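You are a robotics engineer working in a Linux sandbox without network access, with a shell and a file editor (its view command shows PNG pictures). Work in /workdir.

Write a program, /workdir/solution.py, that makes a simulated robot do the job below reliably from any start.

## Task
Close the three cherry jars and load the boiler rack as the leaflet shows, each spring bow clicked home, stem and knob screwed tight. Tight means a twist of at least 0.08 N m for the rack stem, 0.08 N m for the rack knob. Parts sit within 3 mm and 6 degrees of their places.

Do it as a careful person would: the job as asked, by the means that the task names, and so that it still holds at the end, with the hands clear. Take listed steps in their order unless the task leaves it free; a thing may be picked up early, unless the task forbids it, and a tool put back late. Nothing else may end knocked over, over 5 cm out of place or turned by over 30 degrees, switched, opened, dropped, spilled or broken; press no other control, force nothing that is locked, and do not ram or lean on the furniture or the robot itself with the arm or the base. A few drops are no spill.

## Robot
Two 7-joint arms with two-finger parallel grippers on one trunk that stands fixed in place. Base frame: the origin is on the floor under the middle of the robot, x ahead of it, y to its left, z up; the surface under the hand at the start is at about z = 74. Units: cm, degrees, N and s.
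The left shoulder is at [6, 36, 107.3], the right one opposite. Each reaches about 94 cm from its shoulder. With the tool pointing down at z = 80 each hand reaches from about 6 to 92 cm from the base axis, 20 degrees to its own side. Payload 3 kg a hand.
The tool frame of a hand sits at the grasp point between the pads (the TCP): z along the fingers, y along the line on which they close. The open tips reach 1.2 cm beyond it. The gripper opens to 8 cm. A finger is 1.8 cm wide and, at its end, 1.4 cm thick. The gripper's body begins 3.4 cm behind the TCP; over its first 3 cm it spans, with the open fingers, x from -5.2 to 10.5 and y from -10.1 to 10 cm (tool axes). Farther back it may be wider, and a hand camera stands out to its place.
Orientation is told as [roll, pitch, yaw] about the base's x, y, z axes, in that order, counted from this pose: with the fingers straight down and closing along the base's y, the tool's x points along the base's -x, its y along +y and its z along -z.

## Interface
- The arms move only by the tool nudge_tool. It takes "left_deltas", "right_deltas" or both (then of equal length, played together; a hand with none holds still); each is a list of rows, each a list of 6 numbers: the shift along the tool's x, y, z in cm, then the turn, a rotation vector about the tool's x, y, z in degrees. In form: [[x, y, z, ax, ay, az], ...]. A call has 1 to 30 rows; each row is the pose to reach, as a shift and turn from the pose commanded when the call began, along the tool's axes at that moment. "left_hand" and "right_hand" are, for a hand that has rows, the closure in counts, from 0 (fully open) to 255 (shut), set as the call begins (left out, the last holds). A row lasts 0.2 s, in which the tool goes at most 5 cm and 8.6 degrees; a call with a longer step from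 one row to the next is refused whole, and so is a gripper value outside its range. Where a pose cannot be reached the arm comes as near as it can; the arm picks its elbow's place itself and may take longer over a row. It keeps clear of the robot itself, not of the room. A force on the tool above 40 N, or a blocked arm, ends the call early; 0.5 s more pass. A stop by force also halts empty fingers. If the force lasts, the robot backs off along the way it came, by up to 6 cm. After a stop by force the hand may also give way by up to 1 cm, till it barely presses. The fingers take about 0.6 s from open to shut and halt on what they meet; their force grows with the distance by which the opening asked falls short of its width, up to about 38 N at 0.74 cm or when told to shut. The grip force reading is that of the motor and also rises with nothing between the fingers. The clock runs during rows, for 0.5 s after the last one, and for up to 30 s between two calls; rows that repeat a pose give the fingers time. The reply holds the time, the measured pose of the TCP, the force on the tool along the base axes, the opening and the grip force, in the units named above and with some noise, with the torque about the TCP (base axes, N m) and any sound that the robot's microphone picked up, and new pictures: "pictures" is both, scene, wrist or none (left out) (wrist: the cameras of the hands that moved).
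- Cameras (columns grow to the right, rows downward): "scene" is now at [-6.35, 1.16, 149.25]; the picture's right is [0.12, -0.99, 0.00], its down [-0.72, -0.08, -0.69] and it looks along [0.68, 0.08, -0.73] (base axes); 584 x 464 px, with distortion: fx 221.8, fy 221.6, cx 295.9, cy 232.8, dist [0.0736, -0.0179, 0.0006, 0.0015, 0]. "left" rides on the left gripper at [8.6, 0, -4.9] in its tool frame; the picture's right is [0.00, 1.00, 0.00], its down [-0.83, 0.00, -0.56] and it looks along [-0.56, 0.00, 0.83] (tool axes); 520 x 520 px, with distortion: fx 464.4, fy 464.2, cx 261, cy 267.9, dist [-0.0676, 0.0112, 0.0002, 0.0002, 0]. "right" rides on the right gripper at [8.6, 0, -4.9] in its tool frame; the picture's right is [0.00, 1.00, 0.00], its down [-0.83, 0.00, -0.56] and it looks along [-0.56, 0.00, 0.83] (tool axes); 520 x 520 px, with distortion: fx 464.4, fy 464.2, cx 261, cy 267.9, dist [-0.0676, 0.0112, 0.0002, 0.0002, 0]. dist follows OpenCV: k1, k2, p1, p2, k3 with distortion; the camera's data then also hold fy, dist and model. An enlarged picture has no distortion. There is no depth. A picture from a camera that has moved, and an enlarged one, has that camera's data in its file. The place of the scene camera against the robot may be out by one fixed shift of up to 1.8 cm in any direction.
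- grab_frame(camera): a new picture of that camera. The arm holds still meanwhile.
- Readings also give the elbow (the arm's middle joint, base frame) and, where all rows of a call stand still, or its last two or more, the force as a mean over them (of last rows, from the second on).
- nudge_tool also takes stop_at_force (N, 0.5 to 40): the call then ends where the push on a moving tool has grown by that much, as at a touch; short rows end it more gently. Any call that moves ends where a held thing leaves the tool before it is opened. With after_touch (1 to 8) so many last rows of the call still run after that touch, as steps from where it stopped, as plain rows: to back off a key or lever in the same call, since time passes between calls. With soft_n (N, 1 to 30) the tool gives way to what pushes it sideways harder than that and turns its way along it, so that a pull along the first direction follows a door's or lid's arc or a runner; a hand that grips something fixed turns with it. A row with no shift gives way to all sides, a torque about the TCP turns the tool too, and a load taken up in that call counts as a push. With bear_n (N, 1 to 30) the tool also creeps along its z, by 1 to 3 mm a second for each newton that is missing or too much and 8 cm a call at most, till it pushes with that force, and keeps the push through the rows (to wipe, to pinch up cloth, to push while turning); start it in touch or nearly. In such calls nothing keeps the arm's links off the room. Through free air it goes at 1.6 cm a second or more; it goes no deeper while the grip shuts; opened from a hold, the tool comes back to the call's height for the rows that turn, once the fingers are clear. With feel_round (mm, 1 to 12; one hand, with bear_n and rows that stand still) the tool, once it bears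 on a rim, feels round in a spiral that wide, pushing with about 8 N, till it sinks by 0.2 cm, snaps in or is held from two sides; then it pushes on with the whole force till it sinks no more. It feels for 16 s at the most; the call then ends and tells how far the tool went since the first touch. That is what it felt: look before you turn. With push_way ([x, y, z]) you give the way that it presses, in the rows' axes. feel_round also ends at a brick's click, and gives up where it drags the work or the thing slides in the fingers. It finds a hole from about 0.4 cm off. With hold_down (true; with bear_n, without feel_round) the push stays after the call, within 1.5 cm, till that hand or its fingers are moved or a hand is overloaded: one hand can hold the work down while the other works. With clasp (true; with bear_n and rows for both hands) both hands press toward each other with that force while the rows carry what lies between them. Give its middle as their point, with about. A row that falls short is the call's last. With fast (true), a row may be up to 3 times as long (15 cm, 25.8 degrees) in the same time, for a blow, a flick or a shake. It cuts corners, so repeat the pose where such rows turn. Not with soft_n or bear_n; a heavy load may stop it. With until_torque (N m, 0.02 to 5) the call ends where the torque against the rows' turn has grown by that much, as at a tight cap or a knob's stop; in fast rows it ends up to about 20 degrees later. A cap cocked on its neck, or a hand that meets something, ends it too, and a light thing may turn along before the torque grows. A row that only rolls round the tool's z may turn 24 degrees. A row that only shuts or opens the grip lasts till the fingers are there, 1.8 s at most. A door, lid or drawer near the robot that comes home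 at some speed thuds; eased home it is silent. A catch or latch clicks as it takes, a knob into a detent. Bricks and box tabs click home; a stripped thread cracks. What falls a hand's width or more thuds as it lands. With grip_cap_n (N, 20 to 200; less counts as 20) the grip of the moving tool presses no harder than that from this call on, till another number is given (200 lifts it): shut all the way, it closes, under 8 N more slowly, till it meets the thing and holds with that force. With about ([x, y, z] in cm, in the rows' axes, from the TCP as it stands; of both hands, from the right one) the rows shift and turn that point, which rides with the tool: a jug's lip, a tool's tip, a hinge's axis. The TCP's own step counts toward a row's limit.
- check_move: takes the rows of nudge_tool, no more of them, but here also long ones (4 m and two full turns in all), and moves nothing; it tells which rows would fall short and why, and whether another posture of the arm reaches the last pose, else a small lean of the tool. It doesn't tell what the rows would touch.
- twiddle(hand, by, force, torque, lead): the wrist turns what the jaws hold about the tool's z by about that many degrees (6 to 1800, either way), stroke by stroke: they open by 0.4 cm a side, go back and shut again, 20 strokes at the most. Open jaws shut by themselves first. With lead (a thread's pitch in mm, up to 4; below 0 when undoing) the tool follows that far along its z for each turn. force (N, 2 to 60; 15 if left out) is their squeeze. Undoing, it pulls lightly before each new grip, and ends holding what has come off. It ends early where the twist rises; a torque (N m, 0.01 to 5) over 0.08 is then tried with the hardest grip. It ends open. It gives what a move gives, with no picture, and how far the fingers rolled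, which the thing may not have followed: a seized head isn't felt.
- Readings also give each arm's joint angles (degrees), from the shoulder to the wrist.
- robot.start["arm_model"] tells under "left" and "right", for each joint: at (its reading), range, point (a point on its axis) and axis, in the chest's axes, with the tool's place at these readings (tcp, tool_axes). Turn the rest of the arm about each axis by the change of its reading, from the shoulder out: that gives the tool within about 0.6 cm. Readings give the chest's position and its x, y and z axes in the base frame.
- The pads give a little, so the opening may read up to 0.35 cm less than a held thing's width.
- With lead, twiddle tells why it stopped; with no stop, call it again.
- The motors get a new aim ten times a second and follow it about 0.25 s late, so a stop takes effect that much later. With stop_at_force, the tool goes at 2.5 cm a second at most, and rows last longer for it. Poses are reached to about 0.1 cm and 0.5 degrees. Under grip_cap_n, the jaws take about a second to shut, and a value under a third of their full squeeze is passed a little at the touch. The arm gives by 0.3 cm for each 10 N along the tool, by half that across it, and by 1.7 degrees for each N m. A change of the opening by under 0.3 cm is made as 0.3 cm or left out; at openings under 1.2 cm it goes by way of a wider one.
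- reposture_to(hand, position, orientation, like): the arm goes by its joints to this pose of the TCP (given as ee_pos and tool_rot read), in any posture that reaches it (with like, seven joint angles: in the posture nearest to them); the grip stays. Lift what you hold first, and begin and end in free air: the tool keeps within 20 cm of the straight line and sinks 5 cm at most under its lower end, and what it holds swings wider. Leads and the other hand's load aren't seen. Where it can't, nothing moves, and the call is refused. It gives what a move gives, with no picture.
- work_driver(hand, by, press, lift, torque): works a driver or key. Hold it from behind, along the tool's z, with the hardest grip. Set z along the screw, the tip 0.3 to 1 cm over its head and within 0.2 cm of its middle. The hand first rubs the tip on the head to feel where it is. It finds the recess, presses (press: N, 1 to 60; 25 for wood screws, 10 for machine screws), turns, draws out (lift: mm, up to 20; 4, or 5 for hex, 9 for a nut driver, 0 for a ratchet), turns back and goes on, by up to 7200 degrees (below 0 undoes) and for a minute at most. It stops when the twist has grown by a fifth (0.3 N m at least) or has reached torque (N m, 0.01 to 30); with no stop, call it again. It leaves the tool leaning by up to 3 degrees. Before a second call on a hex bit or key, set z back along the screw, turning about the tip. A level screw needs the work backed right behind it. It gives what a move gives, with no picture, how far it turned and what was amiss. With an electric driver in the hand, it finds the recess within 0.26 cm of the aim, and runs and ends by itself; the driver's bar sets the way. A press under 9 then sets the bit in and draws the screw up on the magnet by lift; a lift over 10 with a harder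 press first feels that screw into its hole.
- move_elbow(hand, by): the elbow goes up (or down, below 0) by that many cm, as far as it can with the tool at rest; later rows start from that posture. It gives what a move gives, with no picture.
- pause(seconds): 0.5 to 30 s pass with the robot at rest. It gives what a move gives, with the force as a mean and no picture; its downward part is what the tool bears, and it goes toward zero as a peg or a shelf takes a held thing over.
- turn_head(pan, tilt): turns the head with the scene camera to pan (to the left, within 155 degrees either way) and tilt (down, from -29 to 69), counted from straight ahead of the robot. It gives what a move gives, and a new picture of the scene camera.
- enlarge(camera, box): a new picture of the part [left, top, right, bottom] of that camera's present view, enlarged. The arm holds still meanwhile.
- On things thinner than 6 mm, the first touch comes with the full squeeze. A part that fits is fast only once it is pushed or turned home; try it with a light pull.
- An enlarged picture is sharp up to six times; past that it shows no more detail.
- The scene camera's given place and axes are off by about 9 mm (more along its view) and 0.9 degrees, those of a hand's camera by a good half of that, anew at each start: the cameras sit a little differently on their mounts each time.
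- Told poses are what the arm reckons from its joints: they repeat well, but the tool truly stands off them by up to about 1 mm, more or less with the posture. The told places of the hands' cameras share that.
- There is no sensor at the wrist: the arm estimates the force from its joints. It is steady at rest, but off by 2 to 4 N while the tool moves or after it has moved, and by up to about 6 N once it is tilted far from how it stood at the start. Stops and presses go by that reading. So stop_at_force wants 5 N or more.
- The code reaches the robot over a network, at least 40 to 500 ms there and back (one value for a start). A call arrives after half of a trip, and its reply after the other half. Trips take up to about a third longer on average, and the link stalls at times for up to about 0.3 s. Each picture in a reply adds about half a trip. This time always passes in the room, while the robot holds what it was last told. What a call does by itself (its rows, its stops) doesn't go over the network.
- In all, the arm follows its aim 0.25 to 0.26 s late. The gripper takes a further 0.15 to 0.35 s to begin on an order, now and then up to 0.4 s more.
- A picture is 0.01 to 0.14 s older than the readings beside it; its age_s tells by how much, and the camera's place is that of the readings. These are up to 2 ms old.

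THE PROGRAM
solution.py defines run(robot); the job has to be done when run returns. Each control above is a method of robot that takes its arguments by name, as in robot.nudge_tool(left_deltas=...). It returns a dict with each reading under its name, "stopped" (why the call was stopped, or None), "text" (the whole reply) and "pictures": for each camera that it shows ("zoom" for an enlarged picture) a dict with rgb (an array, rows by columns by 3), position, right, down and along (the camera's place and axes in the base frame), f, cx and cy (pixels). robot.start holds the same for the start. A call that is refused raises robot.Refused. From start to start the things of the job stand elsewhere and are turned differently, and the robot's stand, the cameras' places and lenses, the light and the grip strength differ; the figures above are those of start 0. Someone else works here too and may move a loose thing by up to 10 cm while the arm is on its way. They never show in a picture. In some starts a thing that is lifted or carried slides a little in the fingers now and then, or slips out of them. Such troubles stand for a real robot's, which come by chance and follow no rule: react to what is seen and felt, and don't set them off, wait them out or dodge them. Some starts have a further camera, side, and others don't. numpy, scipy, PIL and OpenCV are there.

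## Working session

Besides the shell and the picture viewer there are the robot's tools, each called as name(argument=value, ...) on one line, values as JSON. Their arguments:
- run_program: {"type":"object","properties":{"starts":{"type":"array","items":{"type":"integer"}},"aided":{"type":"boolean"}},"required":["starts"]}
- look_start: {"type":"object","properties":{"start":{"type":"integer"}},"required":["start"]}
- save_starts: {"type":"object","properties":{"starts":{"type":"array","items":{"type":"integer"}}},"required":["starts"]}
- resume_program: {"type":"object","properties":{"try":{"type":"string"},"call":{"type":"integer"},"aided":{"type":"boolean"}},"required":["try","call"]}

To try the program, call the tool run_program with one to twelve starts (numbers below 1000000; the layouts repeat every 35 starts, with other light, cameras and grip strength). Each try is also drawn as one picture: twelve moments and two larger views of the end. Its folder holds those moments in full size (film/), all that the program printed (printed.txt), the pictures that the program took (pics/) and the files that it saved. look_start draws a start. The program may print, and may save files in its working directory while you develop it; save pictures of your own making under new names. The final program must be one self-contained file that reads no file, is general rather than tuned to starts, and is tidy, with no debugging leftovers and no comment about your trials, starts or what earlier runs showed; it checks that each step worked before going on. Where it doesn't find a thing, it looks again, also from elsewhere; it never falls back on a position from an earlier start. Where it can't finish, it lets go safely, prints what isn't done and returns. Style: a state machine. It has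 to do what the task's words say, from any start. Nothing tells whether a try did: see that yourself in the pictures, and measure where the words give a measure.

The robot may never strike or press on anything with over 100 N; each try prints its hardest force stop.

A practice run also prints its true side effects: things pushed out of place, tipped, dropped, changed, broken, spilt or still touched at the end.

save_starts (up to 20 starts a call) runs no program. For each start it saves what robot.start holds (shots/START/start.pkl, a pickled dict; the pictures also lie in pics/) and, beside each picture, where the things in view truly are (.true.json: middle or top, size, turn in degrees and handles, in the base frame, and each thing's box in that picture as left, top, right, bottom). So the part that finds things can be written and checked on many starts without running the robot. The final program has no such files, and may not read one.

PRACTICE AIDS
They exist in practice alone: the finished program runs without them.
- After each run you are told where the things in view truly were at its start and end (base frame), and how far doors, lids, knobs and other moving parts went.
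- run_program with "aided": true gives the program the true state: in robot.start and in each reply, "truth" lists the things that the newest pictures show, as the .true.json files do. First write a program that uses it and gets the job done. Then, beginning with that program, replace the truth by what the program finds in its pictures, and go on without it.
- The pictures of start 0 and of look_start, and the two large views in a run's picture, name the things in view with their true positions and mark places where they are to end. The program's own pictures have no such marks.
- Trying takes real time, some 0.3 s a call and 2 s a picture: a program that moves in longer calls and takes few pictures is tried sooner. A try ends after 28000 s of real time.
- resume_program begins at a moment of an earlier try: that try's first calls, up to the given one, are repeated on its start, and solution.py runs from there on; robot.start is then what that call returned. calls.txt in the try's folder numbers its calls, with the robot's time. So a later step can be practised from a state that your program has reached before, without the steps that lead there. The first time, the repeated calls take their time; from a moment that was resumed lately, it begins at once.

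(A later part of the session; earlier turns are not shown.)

```bash
cd /workdir; cut -c1-170 runs/023_start0/log.txt | head -150
```

```text
[0] t=0 survey
   missing []
[9] t=9.6 anchor
   [11] rack ok sup=0.61 sh=1.00 moved=[ 1.98 -1.76 -0.09] err=[-0.35 -0.21 -0.04] dyaw=0.9 tilt=0.0/0
[11] t=36.2 choose
[11] t=36.2 calibrate
   calib [ 0.41 -0.01  0.1  -0.53 -0.08  0.49] misfit 0.077 err=[0.04 0.03 0.05] dyaw=0.1 tilt=0.0/0
[25] t=68.5 choose
[25] t=68.5 calibrate
   calib [ 0.14 -0.    0.81 -0.32  0.04 -0.06] misfit 0.054 err=[ 0.09 -0.    0.05] dyaw=-0.3 tilt=0.0/0
[41] t=112.7 choose
[41] t=112.7 review
   [43] bowl ok sup=0.53 sh=1.00 moved=[ 1.75 -1.02  0.  ] 
[43] t=118.0 choose
[43] t=118.0 review
   [45] lid ok sup=0.72 sh=0.74 moved=[ 0.34 -0.76  0.  ] err=[-0.06 -0.09 -0.  ] tilt=0.0/0
   [45] bow stand ok sup=0.56 sh=0.55 moved=[0.69 0.01 0.  ] 
   [45] bow ok sup=0.68 sh=1.00 moved=[ 1.01 -0.9   0.  ] err=[-0.01  0.04 -0.  ] dyaw=0.1 tilt=90.0/90
   [45] bow ok sup=0.67 sh=1.00 moved=[ 1.19 -0.66  0.  ] err=[-0.06  0.01 -0.  ] dyaw=-0.1 tilt=90.0/90
[45] t=120.4 choose
[45] t=120.4 review
   [47] ring ok sup=0.76 sh=0.76 moved=[ 0.05 -0.13 -0.  ] err=[ 0.    0.03 -0.  ] dyaw=0.5 tilt=0.0/0
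   [47] ring ok sup=0.80 sh=0.92 moved=[ 0.09 -0.55  0.  ] err=[0.02 0.03 0.  ] dyaw=0.3 tilt=0.0/0
   [47] ring ok sup=0.82 sh=0.90 moved=[ 0.16 -0.27 -0.  ] err=[ 0.07  0.03 -0.  ] dyaw=0.9 tilt=0.0/0
   [47] tray ok sup=0.61 sh=0.74 moved=[ 0.02 -0.51 -0.  ] 
   [47] lid ok sup=0.64 sh=1.00 moved=[ 0.4 -0.4  0. ] err=[-0.05  0.01 -0.  ] tilt=0.0/0
   [47] lid ok sup=0.66 sh=0.78 moved=[ 0.59 -0.33  0.  ] err=[-0.07 -0.05 -0.  ] tilt=0.0/0
[47] t=123.6 choose
[47] t=123.6 review
   [49] bow ok sup=0.70 sh=1.00 moved=[1.09 0.08 0.  ] err=[0.02 0.07 0.  ] dyaw=-0.3 tilt=90.0/90
[49] t=128.2 choose
[49] t=128.2 review
   [51] jar ok sup=0.65 sh=1.00 moved=[-0.1  0.5 -0. ] err=[-0.02 -0.05 -0.  ] tilt=0.0/0
[51] t=132.1 choose
[51] t=132.1 review
   [55] thermometer ok sup=0.65 sh=0.36 moved=[0.06 0.23 0.  ] err=[-1.18 -0.85  0.  ] tilt=0.0/0
   [55] knob ok sup=0.72 sh=1.00 moved=[ 0.96  0.78 -0.  ] err=[ 0.12  0.   -0.  ] tilt=0.0/0
   [55] holder ok sup=0.61 sh=0.76 moved=[ 1.07  0.79 -0.  ] 
   [55] stem ok sup=0.66 sh=1.00 moved=[ 0.81  0.61 -0.  ] err=[ 0.1  -0.08 -0.  ] tilt=0.0/0
   [55] jar ok sup=0.67 sh=1.00 moved=[ 0.3  0.8 -0. ] err=[ 0.09 -0.02 -0.  ] tilt=0.0/0
[55] t=145.5 choose
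[55] t=145.5 review
   [57] leaflet ok sup=0.19 sh=0.66 moved=[-0.66 -0.09 -0.  ] 
[57] t=148.2 choose
[57] t=148.2 review
   [59] jar ok sup=0.65 sh=1.00 moved=[ 0.02  0.86 -0.  ] err=[ 0.07  0.02 -0.  ] tilt=0.0/0
[59] t=152.2 choose
   PLAN jar at [53.39 35.48 74.  ] left cost=0.3 tilt=0 roll=-119 
[59] t=152.2 locate
   [62] jar ok sup=0.60 sh=1.00 moved=[-0.13 -0.05 -0.01] err=[-0.05 -0.07 -0.01] tilt=0.0/0
   [64] jar ok sup=0.53 sh=1.00 moved=[ 0.01  0.05 -0.02] err=[-0.04 -0.02 -0.03] tilt=0.0/0
[64] t=166.7 grasp
[69] t=177.1 carry
   [72] held jar ok sup=0.48 sh=0.39 moved=[0.94 0.33 0.19] err=[0.49 0.16 0.21] tilt=6.0/0
   [72] rack ok sup=0.49 sh=0.66 moved=[-0.06 -0.01  0.  ] err=[ 0.03 -0.01  0.05] dyaw=0.6 tilt=0.0/0
   [75] held jar ok sup=0.54 sh=0.37 moved=[-0.1   0.19  0.53] err=[0.23 0.19 0.61] tilt=4.2/5
   [75] rack ok sup=0.55 sh=0.47 moved=[ 0.01  0.   -0.  ] err=[ 0.03 -0.01  0.05] dyaw=-0.0 tilt=0.0/0
   [78] held jar ok sup=0.58 sh=0.37 moved=[0.05 0.01 0.14] err=[0.3  0.16 0.66] tilt=1.2/9
   [78] rack ok sup=0.54 sh=0.46 moved=[ 0.02  0.   -0.  ] err=[ 0.05 -0.01  0.05] dyaw=0.1 tilt=0.0/0
[79] t=195.3 insert
   [80] nudge_tool left p=[53.14, 6.51, 82.25] F=[-0.5, 1.4, -1.4] w=5.33 q= stopped in row 4 (left hand): the force on the tool changed by as much as was asked; the c 
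   [81] nudge_tool left p=[53.21, 6.56, 82.23] F=[-0.1, 1.3, -1.9] w=5.33 q= stopped in row 4 (left hand): the force on the tool changed by as much as was asked; the c 
!! insert: the jar didn't go home
[81] t=198.2 recover
[82] t=200.3 carry
   [85] held jar ok sup=0.56 sh=0.39 moved=[-0.07  0.43 -0.34] err=[ 0.03 -0.3   0.3 ] tilt=4.5/10
   [85] rack ok sup=0.59 sh=0.45 moved=[-0.06 -0.04  0.  ] err=[-0.01 -0.05  0.05] dyaw=-1.7 tilt=0.0/0
   [88] held jar ok sup=0.69 sh=0.40 moved=[-0.11  0.71 -0.33] err=[0.   0.04 0.03] tilt=6.2/6
   [88] rack ok sup=0.61 sh=0.38 moved=[0.02 0.02 0.  ] err=[ 0.01 -0.03  0.05] dyaw=-1.6 tilt=0.0/0
   [91] held jar ok sup=0.56 sh=0.40 moved=[ 0.29 -0.69  0.09] err=[ 0.12 -0.42  0.06] tilt=4.1/1
   [91] rack ok sup=0.56 sh=0.44 moved=[-0.01 -0.01  0.  ] err=[-0.   -0.04  0.05] dyaw=-1.6 tilt=0.0/0
   [94] held jar ok sup=0.60 sh=0.40 moved=[-0.22  0.66 -0.27] err=[-0.04 -0.13 -0.23] tilt=5.7/4
   [94] rack ok sup=0.63 sh=0.39 moved=[-0.01 -0.01  0.  ] err=[-0.01 -0.05  0.05] dyaw=-1.5 tilt=0.0/0
[96] t=219.2 insert
   [97] nudge_tool left p=[53.19, 6.73, 80.95] F=[-0.5, 1.9, -2.9] w=5.29 q= stopped in row 16 (left hand): the force on the tool changed by as much as was asked; the  
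[97] t=223.1 release
[99] t=226.9 check
   [101] rack ok sup=0.55 sh=0.71 moved=[ 0.04 -0.01  0.  ] err=[ 0.03 -0.06  0.05] dyaw=-1.6 tilt=0.0/0
   [101] jar ok sup=0.53 sh=0.91 moved=[ 0.01 -0.19 -0.09] err=[ 0.07 -0.14 -0.09] tilt=1.3/0
[101] t=228.1 choose
   PLAN jar at [41.48 15.65 74.  ] right cost=0.9 tilt=0 roll=-101 
[101] t=228.1 locate
   [106] jar ok sup=0.60 sh=1.00 moved=[ 0.07 -0.04 -0.01] err=[ 0.04 -0.09 -0.01] tilt=0.0/0
   [108] jar ok sup=0.49 sh=1.00 moved=[ 0.05  0.01 -0.01] err=[ 0.1  -0.08 -0.02] tilt=0.0/0
[108] t=250.1 grasp
[113] t=260.8 carry
   [116] held jar ok sup=0.51 sh=0.37 moved=[-0.38  0.88 -0.1 ] err=[-0.35  0.48 -0.08] tilt=6.0/0
   [116] rack ok sup=0.56 sh=0.56 moved=[-0.03  0.15  0.  ] err=[-0.    0.09  0.05] dyaw=-0.7 tilt=0.0/0
   [119] held jar ok sup=0.46 sh=0.39 moved=[-0.26  0.35  0.27] err=[-0.27  0.43  0.15] tilt=6.6/6
   [119] rack ok sup=0.58 sh=0.34 moved=[ 0.01 -0.02  0.  ] err=[0.01 0.07 0.05] dyaw=-0.5 tilt=0.0/0
   [122] held jar ok sup=0.43 sh=0.45 moved=[ 0.08 -0.02 -0.39] err=[-0.32  0.34 -0.38] tilt=1.5/12
   [122] rack ok sup=0.52 sh=0.30 moved=[0.01 0.01 0.  ] err=[0.01 0.07 0.05] dyaw=-0.6 tilt=0.0/0
[123] t=276.3 insert
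   [124] nudge_tool right p=[57.84, -1.84, 82.19] F=[-0.2, 0.7, -2.3] w=5.33 q= stopped in row 9 (right hand): the force on the tool changed by as much as was asked; the 
   [125] nudge_tool right p=[57.88, -1.85, 82.22] F=[-1.2, 0.7, -2.4] w=5.33 q= stopped in row 3 (right hand): the force on the tool changed by as much as was asked; the 
!! insert: the jar didn't go home
[125] t=280.0 recover
[126] t=282.1 carry
   [129] held jar ok sup=0.39 sh=0.44 moved=[-0.06  0.16 -0.39] err=[ 0.43 -0.7  -0.8 ] tilt=5.6/12
   [129] rack ok sup=0.60 sh=0.54 moved=[ 0.02 -0.07  0.  ] err=[0.04 0.   0.05] dyaw=0.6 tilt=0.0/0
   [132] held jar ok sup=0.41 sh=0.45 moved=[ 0.01 -0.09 -0.25] err=[ 0.56 -0.93 -0.98] tilt=1.5/6
   [132] rack ok sup=0.54 sh=0.47 moved=[-0.02 -0.06 -0.  ] err=[ 0.02 -0.05  0.05] dyaw=0.2 tilt=0.0/0
[133] t=295.8 insert
   [134] nudge_tool right p=[57.51, -1.16, 82.47] F=[-0.1, 1.1, 1.1] w=5.33 q= stopped in row 11 (right hand): the force on the tool changed by as much as was asked; the 
   [135] nudge_tool right p=[57.44, -1.2, 82.46] F=[0.6, 1.0, -2.1] w=5.33 q= stopped in row 5 (right hand): the force on the tool changed by as much as was asked; the  
!! insert: the jar didn't go home
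[135] t=300.2 recover
[136] t=302.4 carry
   [140] held jar ok sup=0.48 sh=0.43 moved=[ 0.1  -0.11  0.25] err=[-0.79  0.08 -0.61] tilt=1.3/5
   [140] rack ok sup=0.55 sh=0.52 moved=[-0.01  0.09 -0.  ] err=[0.01 0.04 0.05] dyaw=-0.1 tilt=0.0/0
   [143] held jar ok sup=0.46 sh=0.43 moved=[0.04 0.08 0.05] err=[-0.64  0.21 -0.65] tilt=0.2/6
   [143] rack ok sup=0.58 sh=0.46 moved=[-0.    0.01  0.  ] err=[0.01 0.05 0.05] dyaw=-0.5 tilt=0.0/0
[144] t=319.3 insert
   [145] nudge_tool right p=[58.34, -1.96, 82.35] F=[0.4, 0.9, 1.2] w=5.33 q= stopped in row 12 (right hand): the force on the tool changed by as much as was asked; the 
   [146] nudge_tool right p=[58.3, -1.97, 82.34] F=[0.8, 1.4, -1.7] w=5.33 q= stopped in row 4 (right hand): the force on the tool changed by as much as was asked; the  
!! insert: the jar didn't go home
[146] t=323.8 recover
[147] t=325.9 carry
   [149] held jar ok sup=0.45 sh=0.44 moved=[-0.09  0.07 -0.26] err=[-0.9   0.3  -0.83] tilt=1.5/6
   [149] rack ok sup=0.57 sh=0.52 moved=[-0.01  0.01  0.  ] err=[0.   0.06 0.05] dyaw=-0.6 tilt=0.0/0
   [152] held jar ok sup=0.48 sh=0.45 moved=[-0.04  0.03 -0.12] err=[-0.97  0.29 -0.98] tilt=0.4/5
   [152] rack ok sup=0.60 sh=0.46 moved=[-0.04  0.    0.  ] err=[-0.04  0.07  0.05] dyaw=-0.7 tilt=0.0/0
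[153] t=333.0 insert
   [154] nudge_tool right p=[58.55, -2.14, 82.46] F=[0.3, -0.6, -2.8] w=5.33 q= stopped in row 13 (right hand): the force on the tool changed by as much as was asked; the
   [155] nudge_tool right p=[58.59, -2.07, 82.45] F=[0.2, 0.8, -0.3] w=5.33 q= stopped in row 3 (right hand): the force on the tool changed by as much as was asked; the  
!! insert: the jar didn't go home
[155] t=337.4 recover
[156] t=339.5 carry
   [158] held jar ok sup=0.42 sh=0.43 moved=[ 0.16 -0.07  0.39] err=[-0.66  0.25 -0.65] tilt=1.9/5
   [158] rack ok sup=0.54 sh=0.51 moved=[ 0.06 -0.02 -0.  ] err=[0.02 0.05 0.05] dyaw=0.1 tilt=0.0/0
   [161] held jar ok sup=0.46 sh=0.43 moved=[-0.04 -0.03 -0.08] err=[-0.76  0.28 -0.68] tilt=0.7/6
   [161] rack ok sup=0.55 sh=0.45 moved=[-0.04 -0.01 -0.  ] err=[-0.01  0.04  0.05] dyaw=0.0 tilt=0.0/0
[162] t=346.4 insert
   [163] nudge_tool right p=[58.32, -2.11, 82.39] F=[-0.7, -0.1, -1.1] w=5.33 q= stopped in row 11 (right hand): the force on the tool changed by as much as was asked; th
   [164] nudge_tool right p=[58.36, -2.11, 82.39] F=[-0.3, 0.2, -1.8] w=5.33 q= stopped in row 4 (right hand): the force on the tool changed by as much as was asked; the 
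!! insert: the jar didn't go home
[164] t=350.6 recover
[165] t=352.8 carry
   [167] held jar ok sup=0.46 sh=0.43 moved=[0.05 0.01 0.14] err=[-0.72  0.29 -0.56] tilt=0.6/6
   [167] rack ok sup=0.57 sh=0.52 moved=[-0.01  0.03 -0.  ] err=[-0.02  0.07  0.05] dyaw=-0.6 tilt=0.0/0
   [170] held jar ok sup=0.50 sh=0.43 moved=[-0.04 -0.03 -0.1 ] err=[-0.74  0.21 -0.7 ] tilt=0.8/7
   [170] rack ok sup=0.56 sh=0.45 moved=[ 0.03 -0.04 -0.  ] err=[0.01 0.02 0.05] dyaw=0.7 tilt=0.0/0
   [173] held jar ok sup=0.48 sh=0.43 moved=[-0.01  0.03 -0.03] err=[-0.75  0.3  -0.62] tilt=0.2/6
   [173] rack ok sup=0.55 sh=0.46 moved=[-0.02  0.02  0.  ] err=[-0.01  0.05  0.05] dyaw=0.9 tilt=0.0/0
[174] t=362.4 insert
   [175] nudge_tool right p=[58.47, -2.05, 82.38] F=[1.8, 2.1, -0.1] w=5.33 q= stopped in row 12 (right hand): the force on the tool changed by as much as was asked; the 
   [176] nudge_tool right p=[58.43, -2.05, 82.4] F=[0.6, 1.1, -2.1] w=5.33 q= stopped in row 4 (right hand): the force on the tool changed by as much as was asked; the  
!! insert: the jar didn't go home
[176] t=366.9 recover
[177] t=369.1 carry
```

```bash
cd /workdir; wc -l dev/src/*; cat dev/build.py; cat dev/src/p0_base.py dev/src/p1_shapes.py
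```

```text
   90 dev/src/p0_base.py
  212 dev/src/p1_shapes.py
  318 dev/src/p2_vision.py
  170 dev/src/p3_arms.py
  188 dev/src/p4_world.py
  197 dev/src/p5_plan.py
  377 dev/src/p6_job.py
 1552 total
"""python3 dev/build.py [extra files...] -> solution.py"""
import sys,glob
parts=sorted(glob.glob('/workdir/dev/src/p*.py'))
src=''.join(open(p).read() for p in parts)
for e in sys.argv[1:]: src+='\n\n'+open(e).read()
open('/workdir/solution.py','w').write(src)
compile(src,'solution.py','exec')
print(len(src.splitlines()),'lines')
"""Close three cherry jars and load the boiler rack with a two-armed robot.

Lengths are in cm, angles in degrees, and poses are 4x4 matrices in the base frame. Things are
found by fitting the edges of their solid models to the pictures; `Job` is the state machine.
"""
from collections import namedtuple

import cv2
import numpy as np
from numpy.linalg import inv, norm
from scipy.optimize import least_squares
from scipy.spatial import cKDTree
from scipy.spatial.transform import Rotation


class Snag(Exception):
    """A step did not work out as planned."""


# ------------------------------------------------------------------------------------------------
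# Poses. All helpers also take stacks of values.
# ------------------------------------------------------------------------------------------------

def motion(steps):
    """The pose for a shift and a rotation vector, [x, y, z, ax, ay, az]."""
    steps = np.asarray(steps, float)
    flat = steps.reshape(-1, 6)
    poses = np.tile(np.eye(4), (len(flat), 1, 1))
    poses[:, :3, :3] = Rotation.from_rotvec(flat[:, 3:], degrees=True).as_matrix()
    poses[:, :3, 3] = flat[:, :3]
    return poses.reshape(steps.shape[:-1] + (4, 4))


def steps_of(poses):
    """The inverse of `motion`."""
    turns = Rotation.from_matrix(poses[..., :3, :3].reshape(-1, 3, 3)).as_rotvec(degrees=True)
    return np.concatenate([origin(poses), turns.reshape(poses.shape[:-2] + (3,))], -1)


def move(x=0, y=0, z=0, ax=0, ay=0, az=0):
    return motion(np.stack(np.broadcast_arrays(x, y, z, ax, ay, az), -1))


def origin(poses):
    return poses[..., :3, 3]


def heading(poses):
    return np.degrees(np.arctan2(poses[..., 1, 0], poses[..., 0, 0]))


def lean(poses):
    """The angle between a pose's z and the vertical."""
    return np.degrees(np.arccos(np.minimum(np.abs(poses[..., 2, 2]), 1)))


def rotate(poses, vectors):
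    return vectors @ np.swapaxes(poses[..., :3, :3], -1, -2)


def place(poses, points):
    """Points (n, 3), given in the frame of each pose, in the base frame."""
    return rotate(poses, np.atleast_2d(points)) + origin(poses)[..., None, :]


def apart(a, b):
    """The level distance between two poses."""
    return norm(origin(a - b)[..., :2], axis=-1)


def dot(a, b):
    return (a * b).sum(-1)


def unit(vectors):
    return vectors / (norm(vectors, axis=-1, keepdims=True) + 1e-12)


def wrap(angle):
    return (angle + 180) % 360 - 180


def grid(*axes):
    """All combinations of the values on the axes, one to a row."""
    return np.stack(np.meshgrid(*axes, indexing="ij"), -1).reshape(-1, len(axes))


UP = np.array([0.0, 0.0, 1.0])
DOWN = move(ay=180)  # the tool with its fingers straight down
TABLE_Z = 74.0


# ------------------------------------------------------------------------------------------------
# Solid models
# ------------------------------------------------------------------------------------------------

def along(start, end, spacing):
    """Points spread over a line, and its direction at each."""
    count = int(norm(np.subtract(end, start)) / spacing) + 1
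    points = np.linspace(start, end, 2 * count + 1)[1::2]
    return points, np.tile(unit(np.subtract(end, start)), (count, 1))


def around(radius, z, spacing):
    """Points spread over a circle about z, and its direction at each."""
    angles = np.linspace(0, 2 * np.pi, int(2 * np.pi * radius / spacing) + 4, endpoint=False)
    cos, sin = np.cos(angles), np.sin(angles)
    return (np.column_stack([radius * cos, radius * sin, z + 0 * cos]),
            np.column_stack([-sin, cos, 0 * cos]))


class Solid:
    """A body made from a flat, closed outline."""

    def __init__(self, outline, pose):
        self.outline, self.pose = np.array(outline, float), pose
        self.sides = list(zip(self.outline, np.roll(self.outline, -1, axis=0)))
        self.corner = self.outline.min(0) - 0.1
        self.cell = max(0.02, np.ptp(self.outline, axis=0).max() / 600)
        corners = np.round((self.outline - self.corner) / self.cell).astype(np.int32)
        raster = cv2.fillPoly(np.zeros(corners.max(0)[::-1] + 6, np.uint8), [corners], 1)
        self.raster = cv2.erode(raster, np.ones((5, 5))) > 0

    def encloses(self, u, v):
        rows, columns = self.raster.shape
        return self.raster[((v - self.corner[1]) / self.cell + 0.5).clip(0, rows - 1).astype(int),
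                           ((u - self.corner[0]) / self.cell + 0.5).clip(0, columns - 1).astype(int)]


class Turned(Solid):
    """An outline of (radius, z) turned about z."""

    def __init__(self, outline, pose=np.eye(4)):
        super().__init__(outline, pose)

    def contains(self, points):
        return self.encloses(np.hypot(points[..., 0], points[..., 1]) + 0.05, points[..., 2])

    def edges(self, eye, spacing):
        lines = [around(radius, z, spacing) for radius, z in self.outline if radius]
        for (r0, z0), (r1, z1) in self.sides:
            if r0 and r1 and z0 != z1:
                cosine = (r0 + (r1 - r0) * (eye[2] - z0) / (z1 - z0)) / (norm(eye[:2]) + 1e-9)
                for side in (-1, 1) if abs(cosine) < 1 else ():
                    angle = np.arctan2(eye[1], eye[0]) + side * np.arccos(cosine)
                    out = np.array([np.cos(angle), np.sin(angle), 0])
                    lines.append(along(r0 * out + z0 * UP, r1 * out + z1 * UP, spacing))
        return lines

    def skin(self, spacing):
        rims = [along(a, b, spacing)[0] for a, b in self.sides if a[0] or b[0]] + [self.outline]
        return np.vstack([around(radius, z, spacing)[0] for radius, z in np.vstack(rims)])


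class Drawn(Solid):
    """An outline of (x, y) drawn out between two levels of z."""

    def __init__(self, outline, levels, pose=np.eye(4)):
        super().__init__(outline, pose)
        self.levels = levels

    def contains(self, points):
        between = (points[..., 2] > self.levels[0] + 0.03) & (points[..., 2] < self.levels[1] - 0.03)
        return between & self.encloses(points[..., 0], points[..., 1])

    def edges(self, eye, spacing):
        low, high = self.levels
        return ([along([*a, z], [*b, z], spacing) for a, b in self.sides for z in self.levels]
                + [along([*a, low], [*a, high], spacing) for a in self.outline])

    def skin(self, spacing):
        face = grid(*[np.arange(low, high, spacing) for low, high
                      in zip(self.outline.min(0), self.outline.max(0))])
        rim = np.vstack([along(a, b, spacing)[0] for a, b in self.sides] + [self.outline])
        flat = np.vstack([rim, face[self.encloses(*face.T)]])
        levels = np.linspace(*self.levels, int(np.ptp(self.levels) / spacing) + 2)
        return np.vstack([np.insert(flat, 2, z, axis=1) for z in levels])


def block(x, y, z, pose=np.eye(4)):
    return Drawn([(x[0], y[0]), (x[1], y[0]), (x[1], y[1]), (x[0], y[1])], z, pose)


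def rod(radius, low, high, pose=np.eye(4)):
    return Turned([(0, low), (radius, low), (radius, high), (0, high)], pose)


def strip(half_line, thickness):
    """The outline of a bent strip, from one half of its symmetric centre line."""
    line = np.vstack([np.flip(half_line, 0) * [-1, 1], half_line])
    ways = unit(np.diff(line, axis=0))
    ways = unit(np.vstack([ways[0], ways[:-1] + ways[1:], ways[-1]]))
    offsets = ways[:, ::-1] * [-1, 1] * thickness / 2
    return np.vstack([line + offsets, (line - offsets)[::-1]])


class Shape:
    """A kind of thing: its solids, its turn of symmetry, and points where it shows each colour."""

    def __init__(self, name, solids, period=0, **spots):
        self.name, self.solids, self.period, self.spots = name, solids, period, spots
        self.skin = np.vstack([place(solid.pose, solid.skin(0.8)) for solid in solids])
        self.low, self.high = self.skin.min(0), self.skin.max(0)
        self.radius = norm(self.skin[:, :2], axis=1).max()

    def hides(self, points, eye):
        """Which points this shape hides from the eye, all in the shape's frame."""
        ways = unit(eye - points) + 1e-9
        walls = (np.array([self.low, self.high])[:, None] - points) / ways
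        enter = walls.min(0).max(1).clip(0.06)
        leave = np.minimum(walls.max(0).min(1), norm(eye - points, axis=1))
        hidden, crossing = np.zeros(len(points), bool), enter < leave
        if not crossing.any():
            return hidden
        depths = enter[:, None] + (leave - enter)[:, None] * np.linspace(0, 1, 36) ** 1.6
        probes = (points[:, None] + depths[..., None] * ways[:, None])[crossing].reshape(-1, 3)
        for solid in self.solids:
            hidden[crossing] |= solid.contains(place(inv(solid.pose), probes)).reshape(-1, 36).any(1)
        return hidden

    def edges(self, eye, spacing):
        """Points on the edges that the eye sees, and their directions, in the shape's frame."""
        points, ways = [], []
        for solid in self.solids:
            for line, way in solid.edges(place(inv(solid.pose), eye)[0], spacing):
                points.append(place(solid.pose, line))
                ways.append(rotate(solid.pose, way))
        points, ways = np.vstack(points), np.vstack(ways)
        seen = ~self.hides(points, eye)
        return points[seen], ways[seen]


def circles(*rings):
    """Nine points on each circle, given as (radius, z)."""
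    return np.vstack([around(radius, z, radius * 1.2)[0] for radius, z in rings])


# The rack's x points to the thermometer's socket; a collar's x points outward.
COLLARS = move(az=[60, 180, -60]) @ move(5.55, 0, 1.2)
SOCKET = move(7.3, 0, 1.2)
RACK = Shape("rack", [
    rod(9.2, 0, 1.2), rod(1.1, 1.2, 1.8),
    Turned([(0, 1.8), (0.4, 1.8), (0.4, 3.1), (0.3, 3.2), (0, 3.2)]),
    Turned([(1.05, 0), (1.05, 3.5), (0.81, 3.5), (0.67, 3.3), (0.67, 0)], SOCKET),
    *[Turned([(2.95, 0), (2.95, 1.6), (2.7, 1.6), (2.55, 1.35), (2.55, 0)], collar)
      for collar in COLLARS]],
    period=360, grey=circles((8.3, 1.2), (4, 1.2)))
JAR = Shape("jar", [
    Turned([(0, 0), (2.45, 0), (2.65, 6.7), (2.9, 6.7), (2.9, 7.4), (2.1, 7.4), (2.1, 8.2),
            (1.9, 8.2), (1.9, 6.2), (0, 6.2)])],
    red=circles((1.5, 5.5), (1.5, 3.5)))
RING = Shape("ring", [
    Turned([(2.2, 0), (2.9, 0), (2.9, 0.2), (2.2, 0.2)]), block((2.7, 3.9), (-0.6, 0.6), (0, 0.2))],
    period=360, orange=np.vstack([circles((2.55, 0.2)), grid([3.2, 3.6], [-0.3, 0.3], [0.2])]))
LID = Shape("lid", [
    Turned([(2.9, 0), (2.9, 1.05), (2.75, 1.2), (0, 1.2), (0, 0.9), (2.2, 0.9), (2.2, 0)])],
    green=circles((0.8, 0.6), (2, 0.6)))
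# A bow's origin is the middle of the flat that presses on the lid; its feet point down.
BOW_LINE = np.array([(0.89, 0), (2.0, 1.11), (2.9, 1.0), (3.34, 0.11), (3.25, -1.75),
                     (3.02, -2.45), (3.39, -2.97)])
BOW = Shape("bow", [Drawn(strip(BOW_LINE, 0.12), (-0.6, 0.6), move(ax=90))], period=180,
            dark=np.array([(side * x, 0, z) for x, z in BOW_LINE[:6] for side in (-1, 1)]),
            wood=np.vstack([grid([-5, 5], [0], [-2, 1]), grid([-1, 1], [0], [-2.5, 2.8])]))
STEM = Shape("stem", [
    Turned([(0, 0), (0.95, 0), (0.95, 1.6), (0.8, 1.6), (0.8, 12.9), (0.4, 12.9), (0.4, 14.1),
            (0.3, 14.2), (0, 14.2)])],
    dull=grid([0], [0], np.arange(0.5, 13)))
KNOB = Shape("knob", [
    Turned([(0, 0), (0.9, 0), (0.9, 1.6), (2, 2.0), (2, 3.4), (1.2, 4.2), (0, 4.2)])],
    red=circles((1.3, 3.2)))
THERMOMETER = Shape("thermometer", [
    Turned([(0, 0), (0.6, 0), (0.6, 14.6), (0.75, 14.6), (0.75, 16.1), (0.5, 16.4), (0, 16.4)])],
    blue=grid([0], [0], [15.2, 15.6, 16]), white=grid([0], [0], np.arange(4.0, 14)))

# Fixtures, with the places of the parts on them.
RING_STANDS = move(4.45, [-8.5, 0, 8.5], 2.4)
LID_STANDS = move(-4.45, [-8.5, 0, 8.5], 2.4)
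TRAY = Shape("tray", [
    block((-7.8, 7.8), (-12.5, 12.5), (0, 1.0)),
    *[Turned([(0, -1.4), (2.45, -1.4), (2.45, 0), (2.1, 0), (2.1, 0.4), (0, 0.4)], stand)
      for stand in (*RING_STANDS, *LID_STANDS)]], period=360)
PEGS = move([-7, 0, 7], 0, 2)
HOLDER = Shape("holder", [
    block((-10, 10), (-3, 3), (0, 2)), rod(0.3, 0, 1.2, PEGS[0]), rod(0.3, 0, 1.2, PEGS[1]),
    Turned([(1.1, 0), (1.1, 2.5), (0.7, 2.5), (0.7, 0)], PEGS[2])], period=360)
SADDLES = move([-4.8, 0, 4.8], 0, 3.46, az=90)
STAND = Shape("bow stand", [block((-7.5, 7.5), (-2.25, 2.25), (0, 3.4))], period=180,
              pale=grid(np.arange(-6.5, 7, 2.6), [-1.3, 1.3], [3.4]))
LEAFLET = Shape("leaflet", [block((0, 0.3), (-21, 21), (0, 29), move(ay=18))], period=360,
                white=place(move(ay=18), grid([0], np.linspace(-19, 19, 12), [1, 4])),
                wood=grid([-2], np.linspace(-19, 19, 12), [0]))
BOWL = Shape("bowl", [Turned([(0, 0), (3.6, 0), (6.5, 3), (8.3, 6.6), (0, 6.6)])],
             white=circles((3, 6.6), (7, 6.6)))

# The hand in the tool's frame, as low and high corners; a finger counts from its pad.
FINGER_BOXES = np.array([[(-0.9, 0, -1.2), (0.9, 1.4, 1.2)], [(-1.05, 0, -3.4), (1.05, 2.7, -1.2)]])
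HAND_BOXES = np.array([
    [(-2.3, -10.1, -10.5), (2.3, 10.1, -3.4)], [(-5.2, -1.8, -8.3), (0, 1.8, -4.2)],
    [(0, -1, -10.5), (7, 1, -5)], [(6.5, -1.6, -7.5), (10.5, 1.6, -3.2)],
    [(-3, -9, -15.5), (3, 9, -10.5)]])
WRIST_RADIUS, WRIST_START = 5.7, -10.5
FINGER = Shape("finger", [block(*corners.T) for corners in FINGER_BOXES])
```

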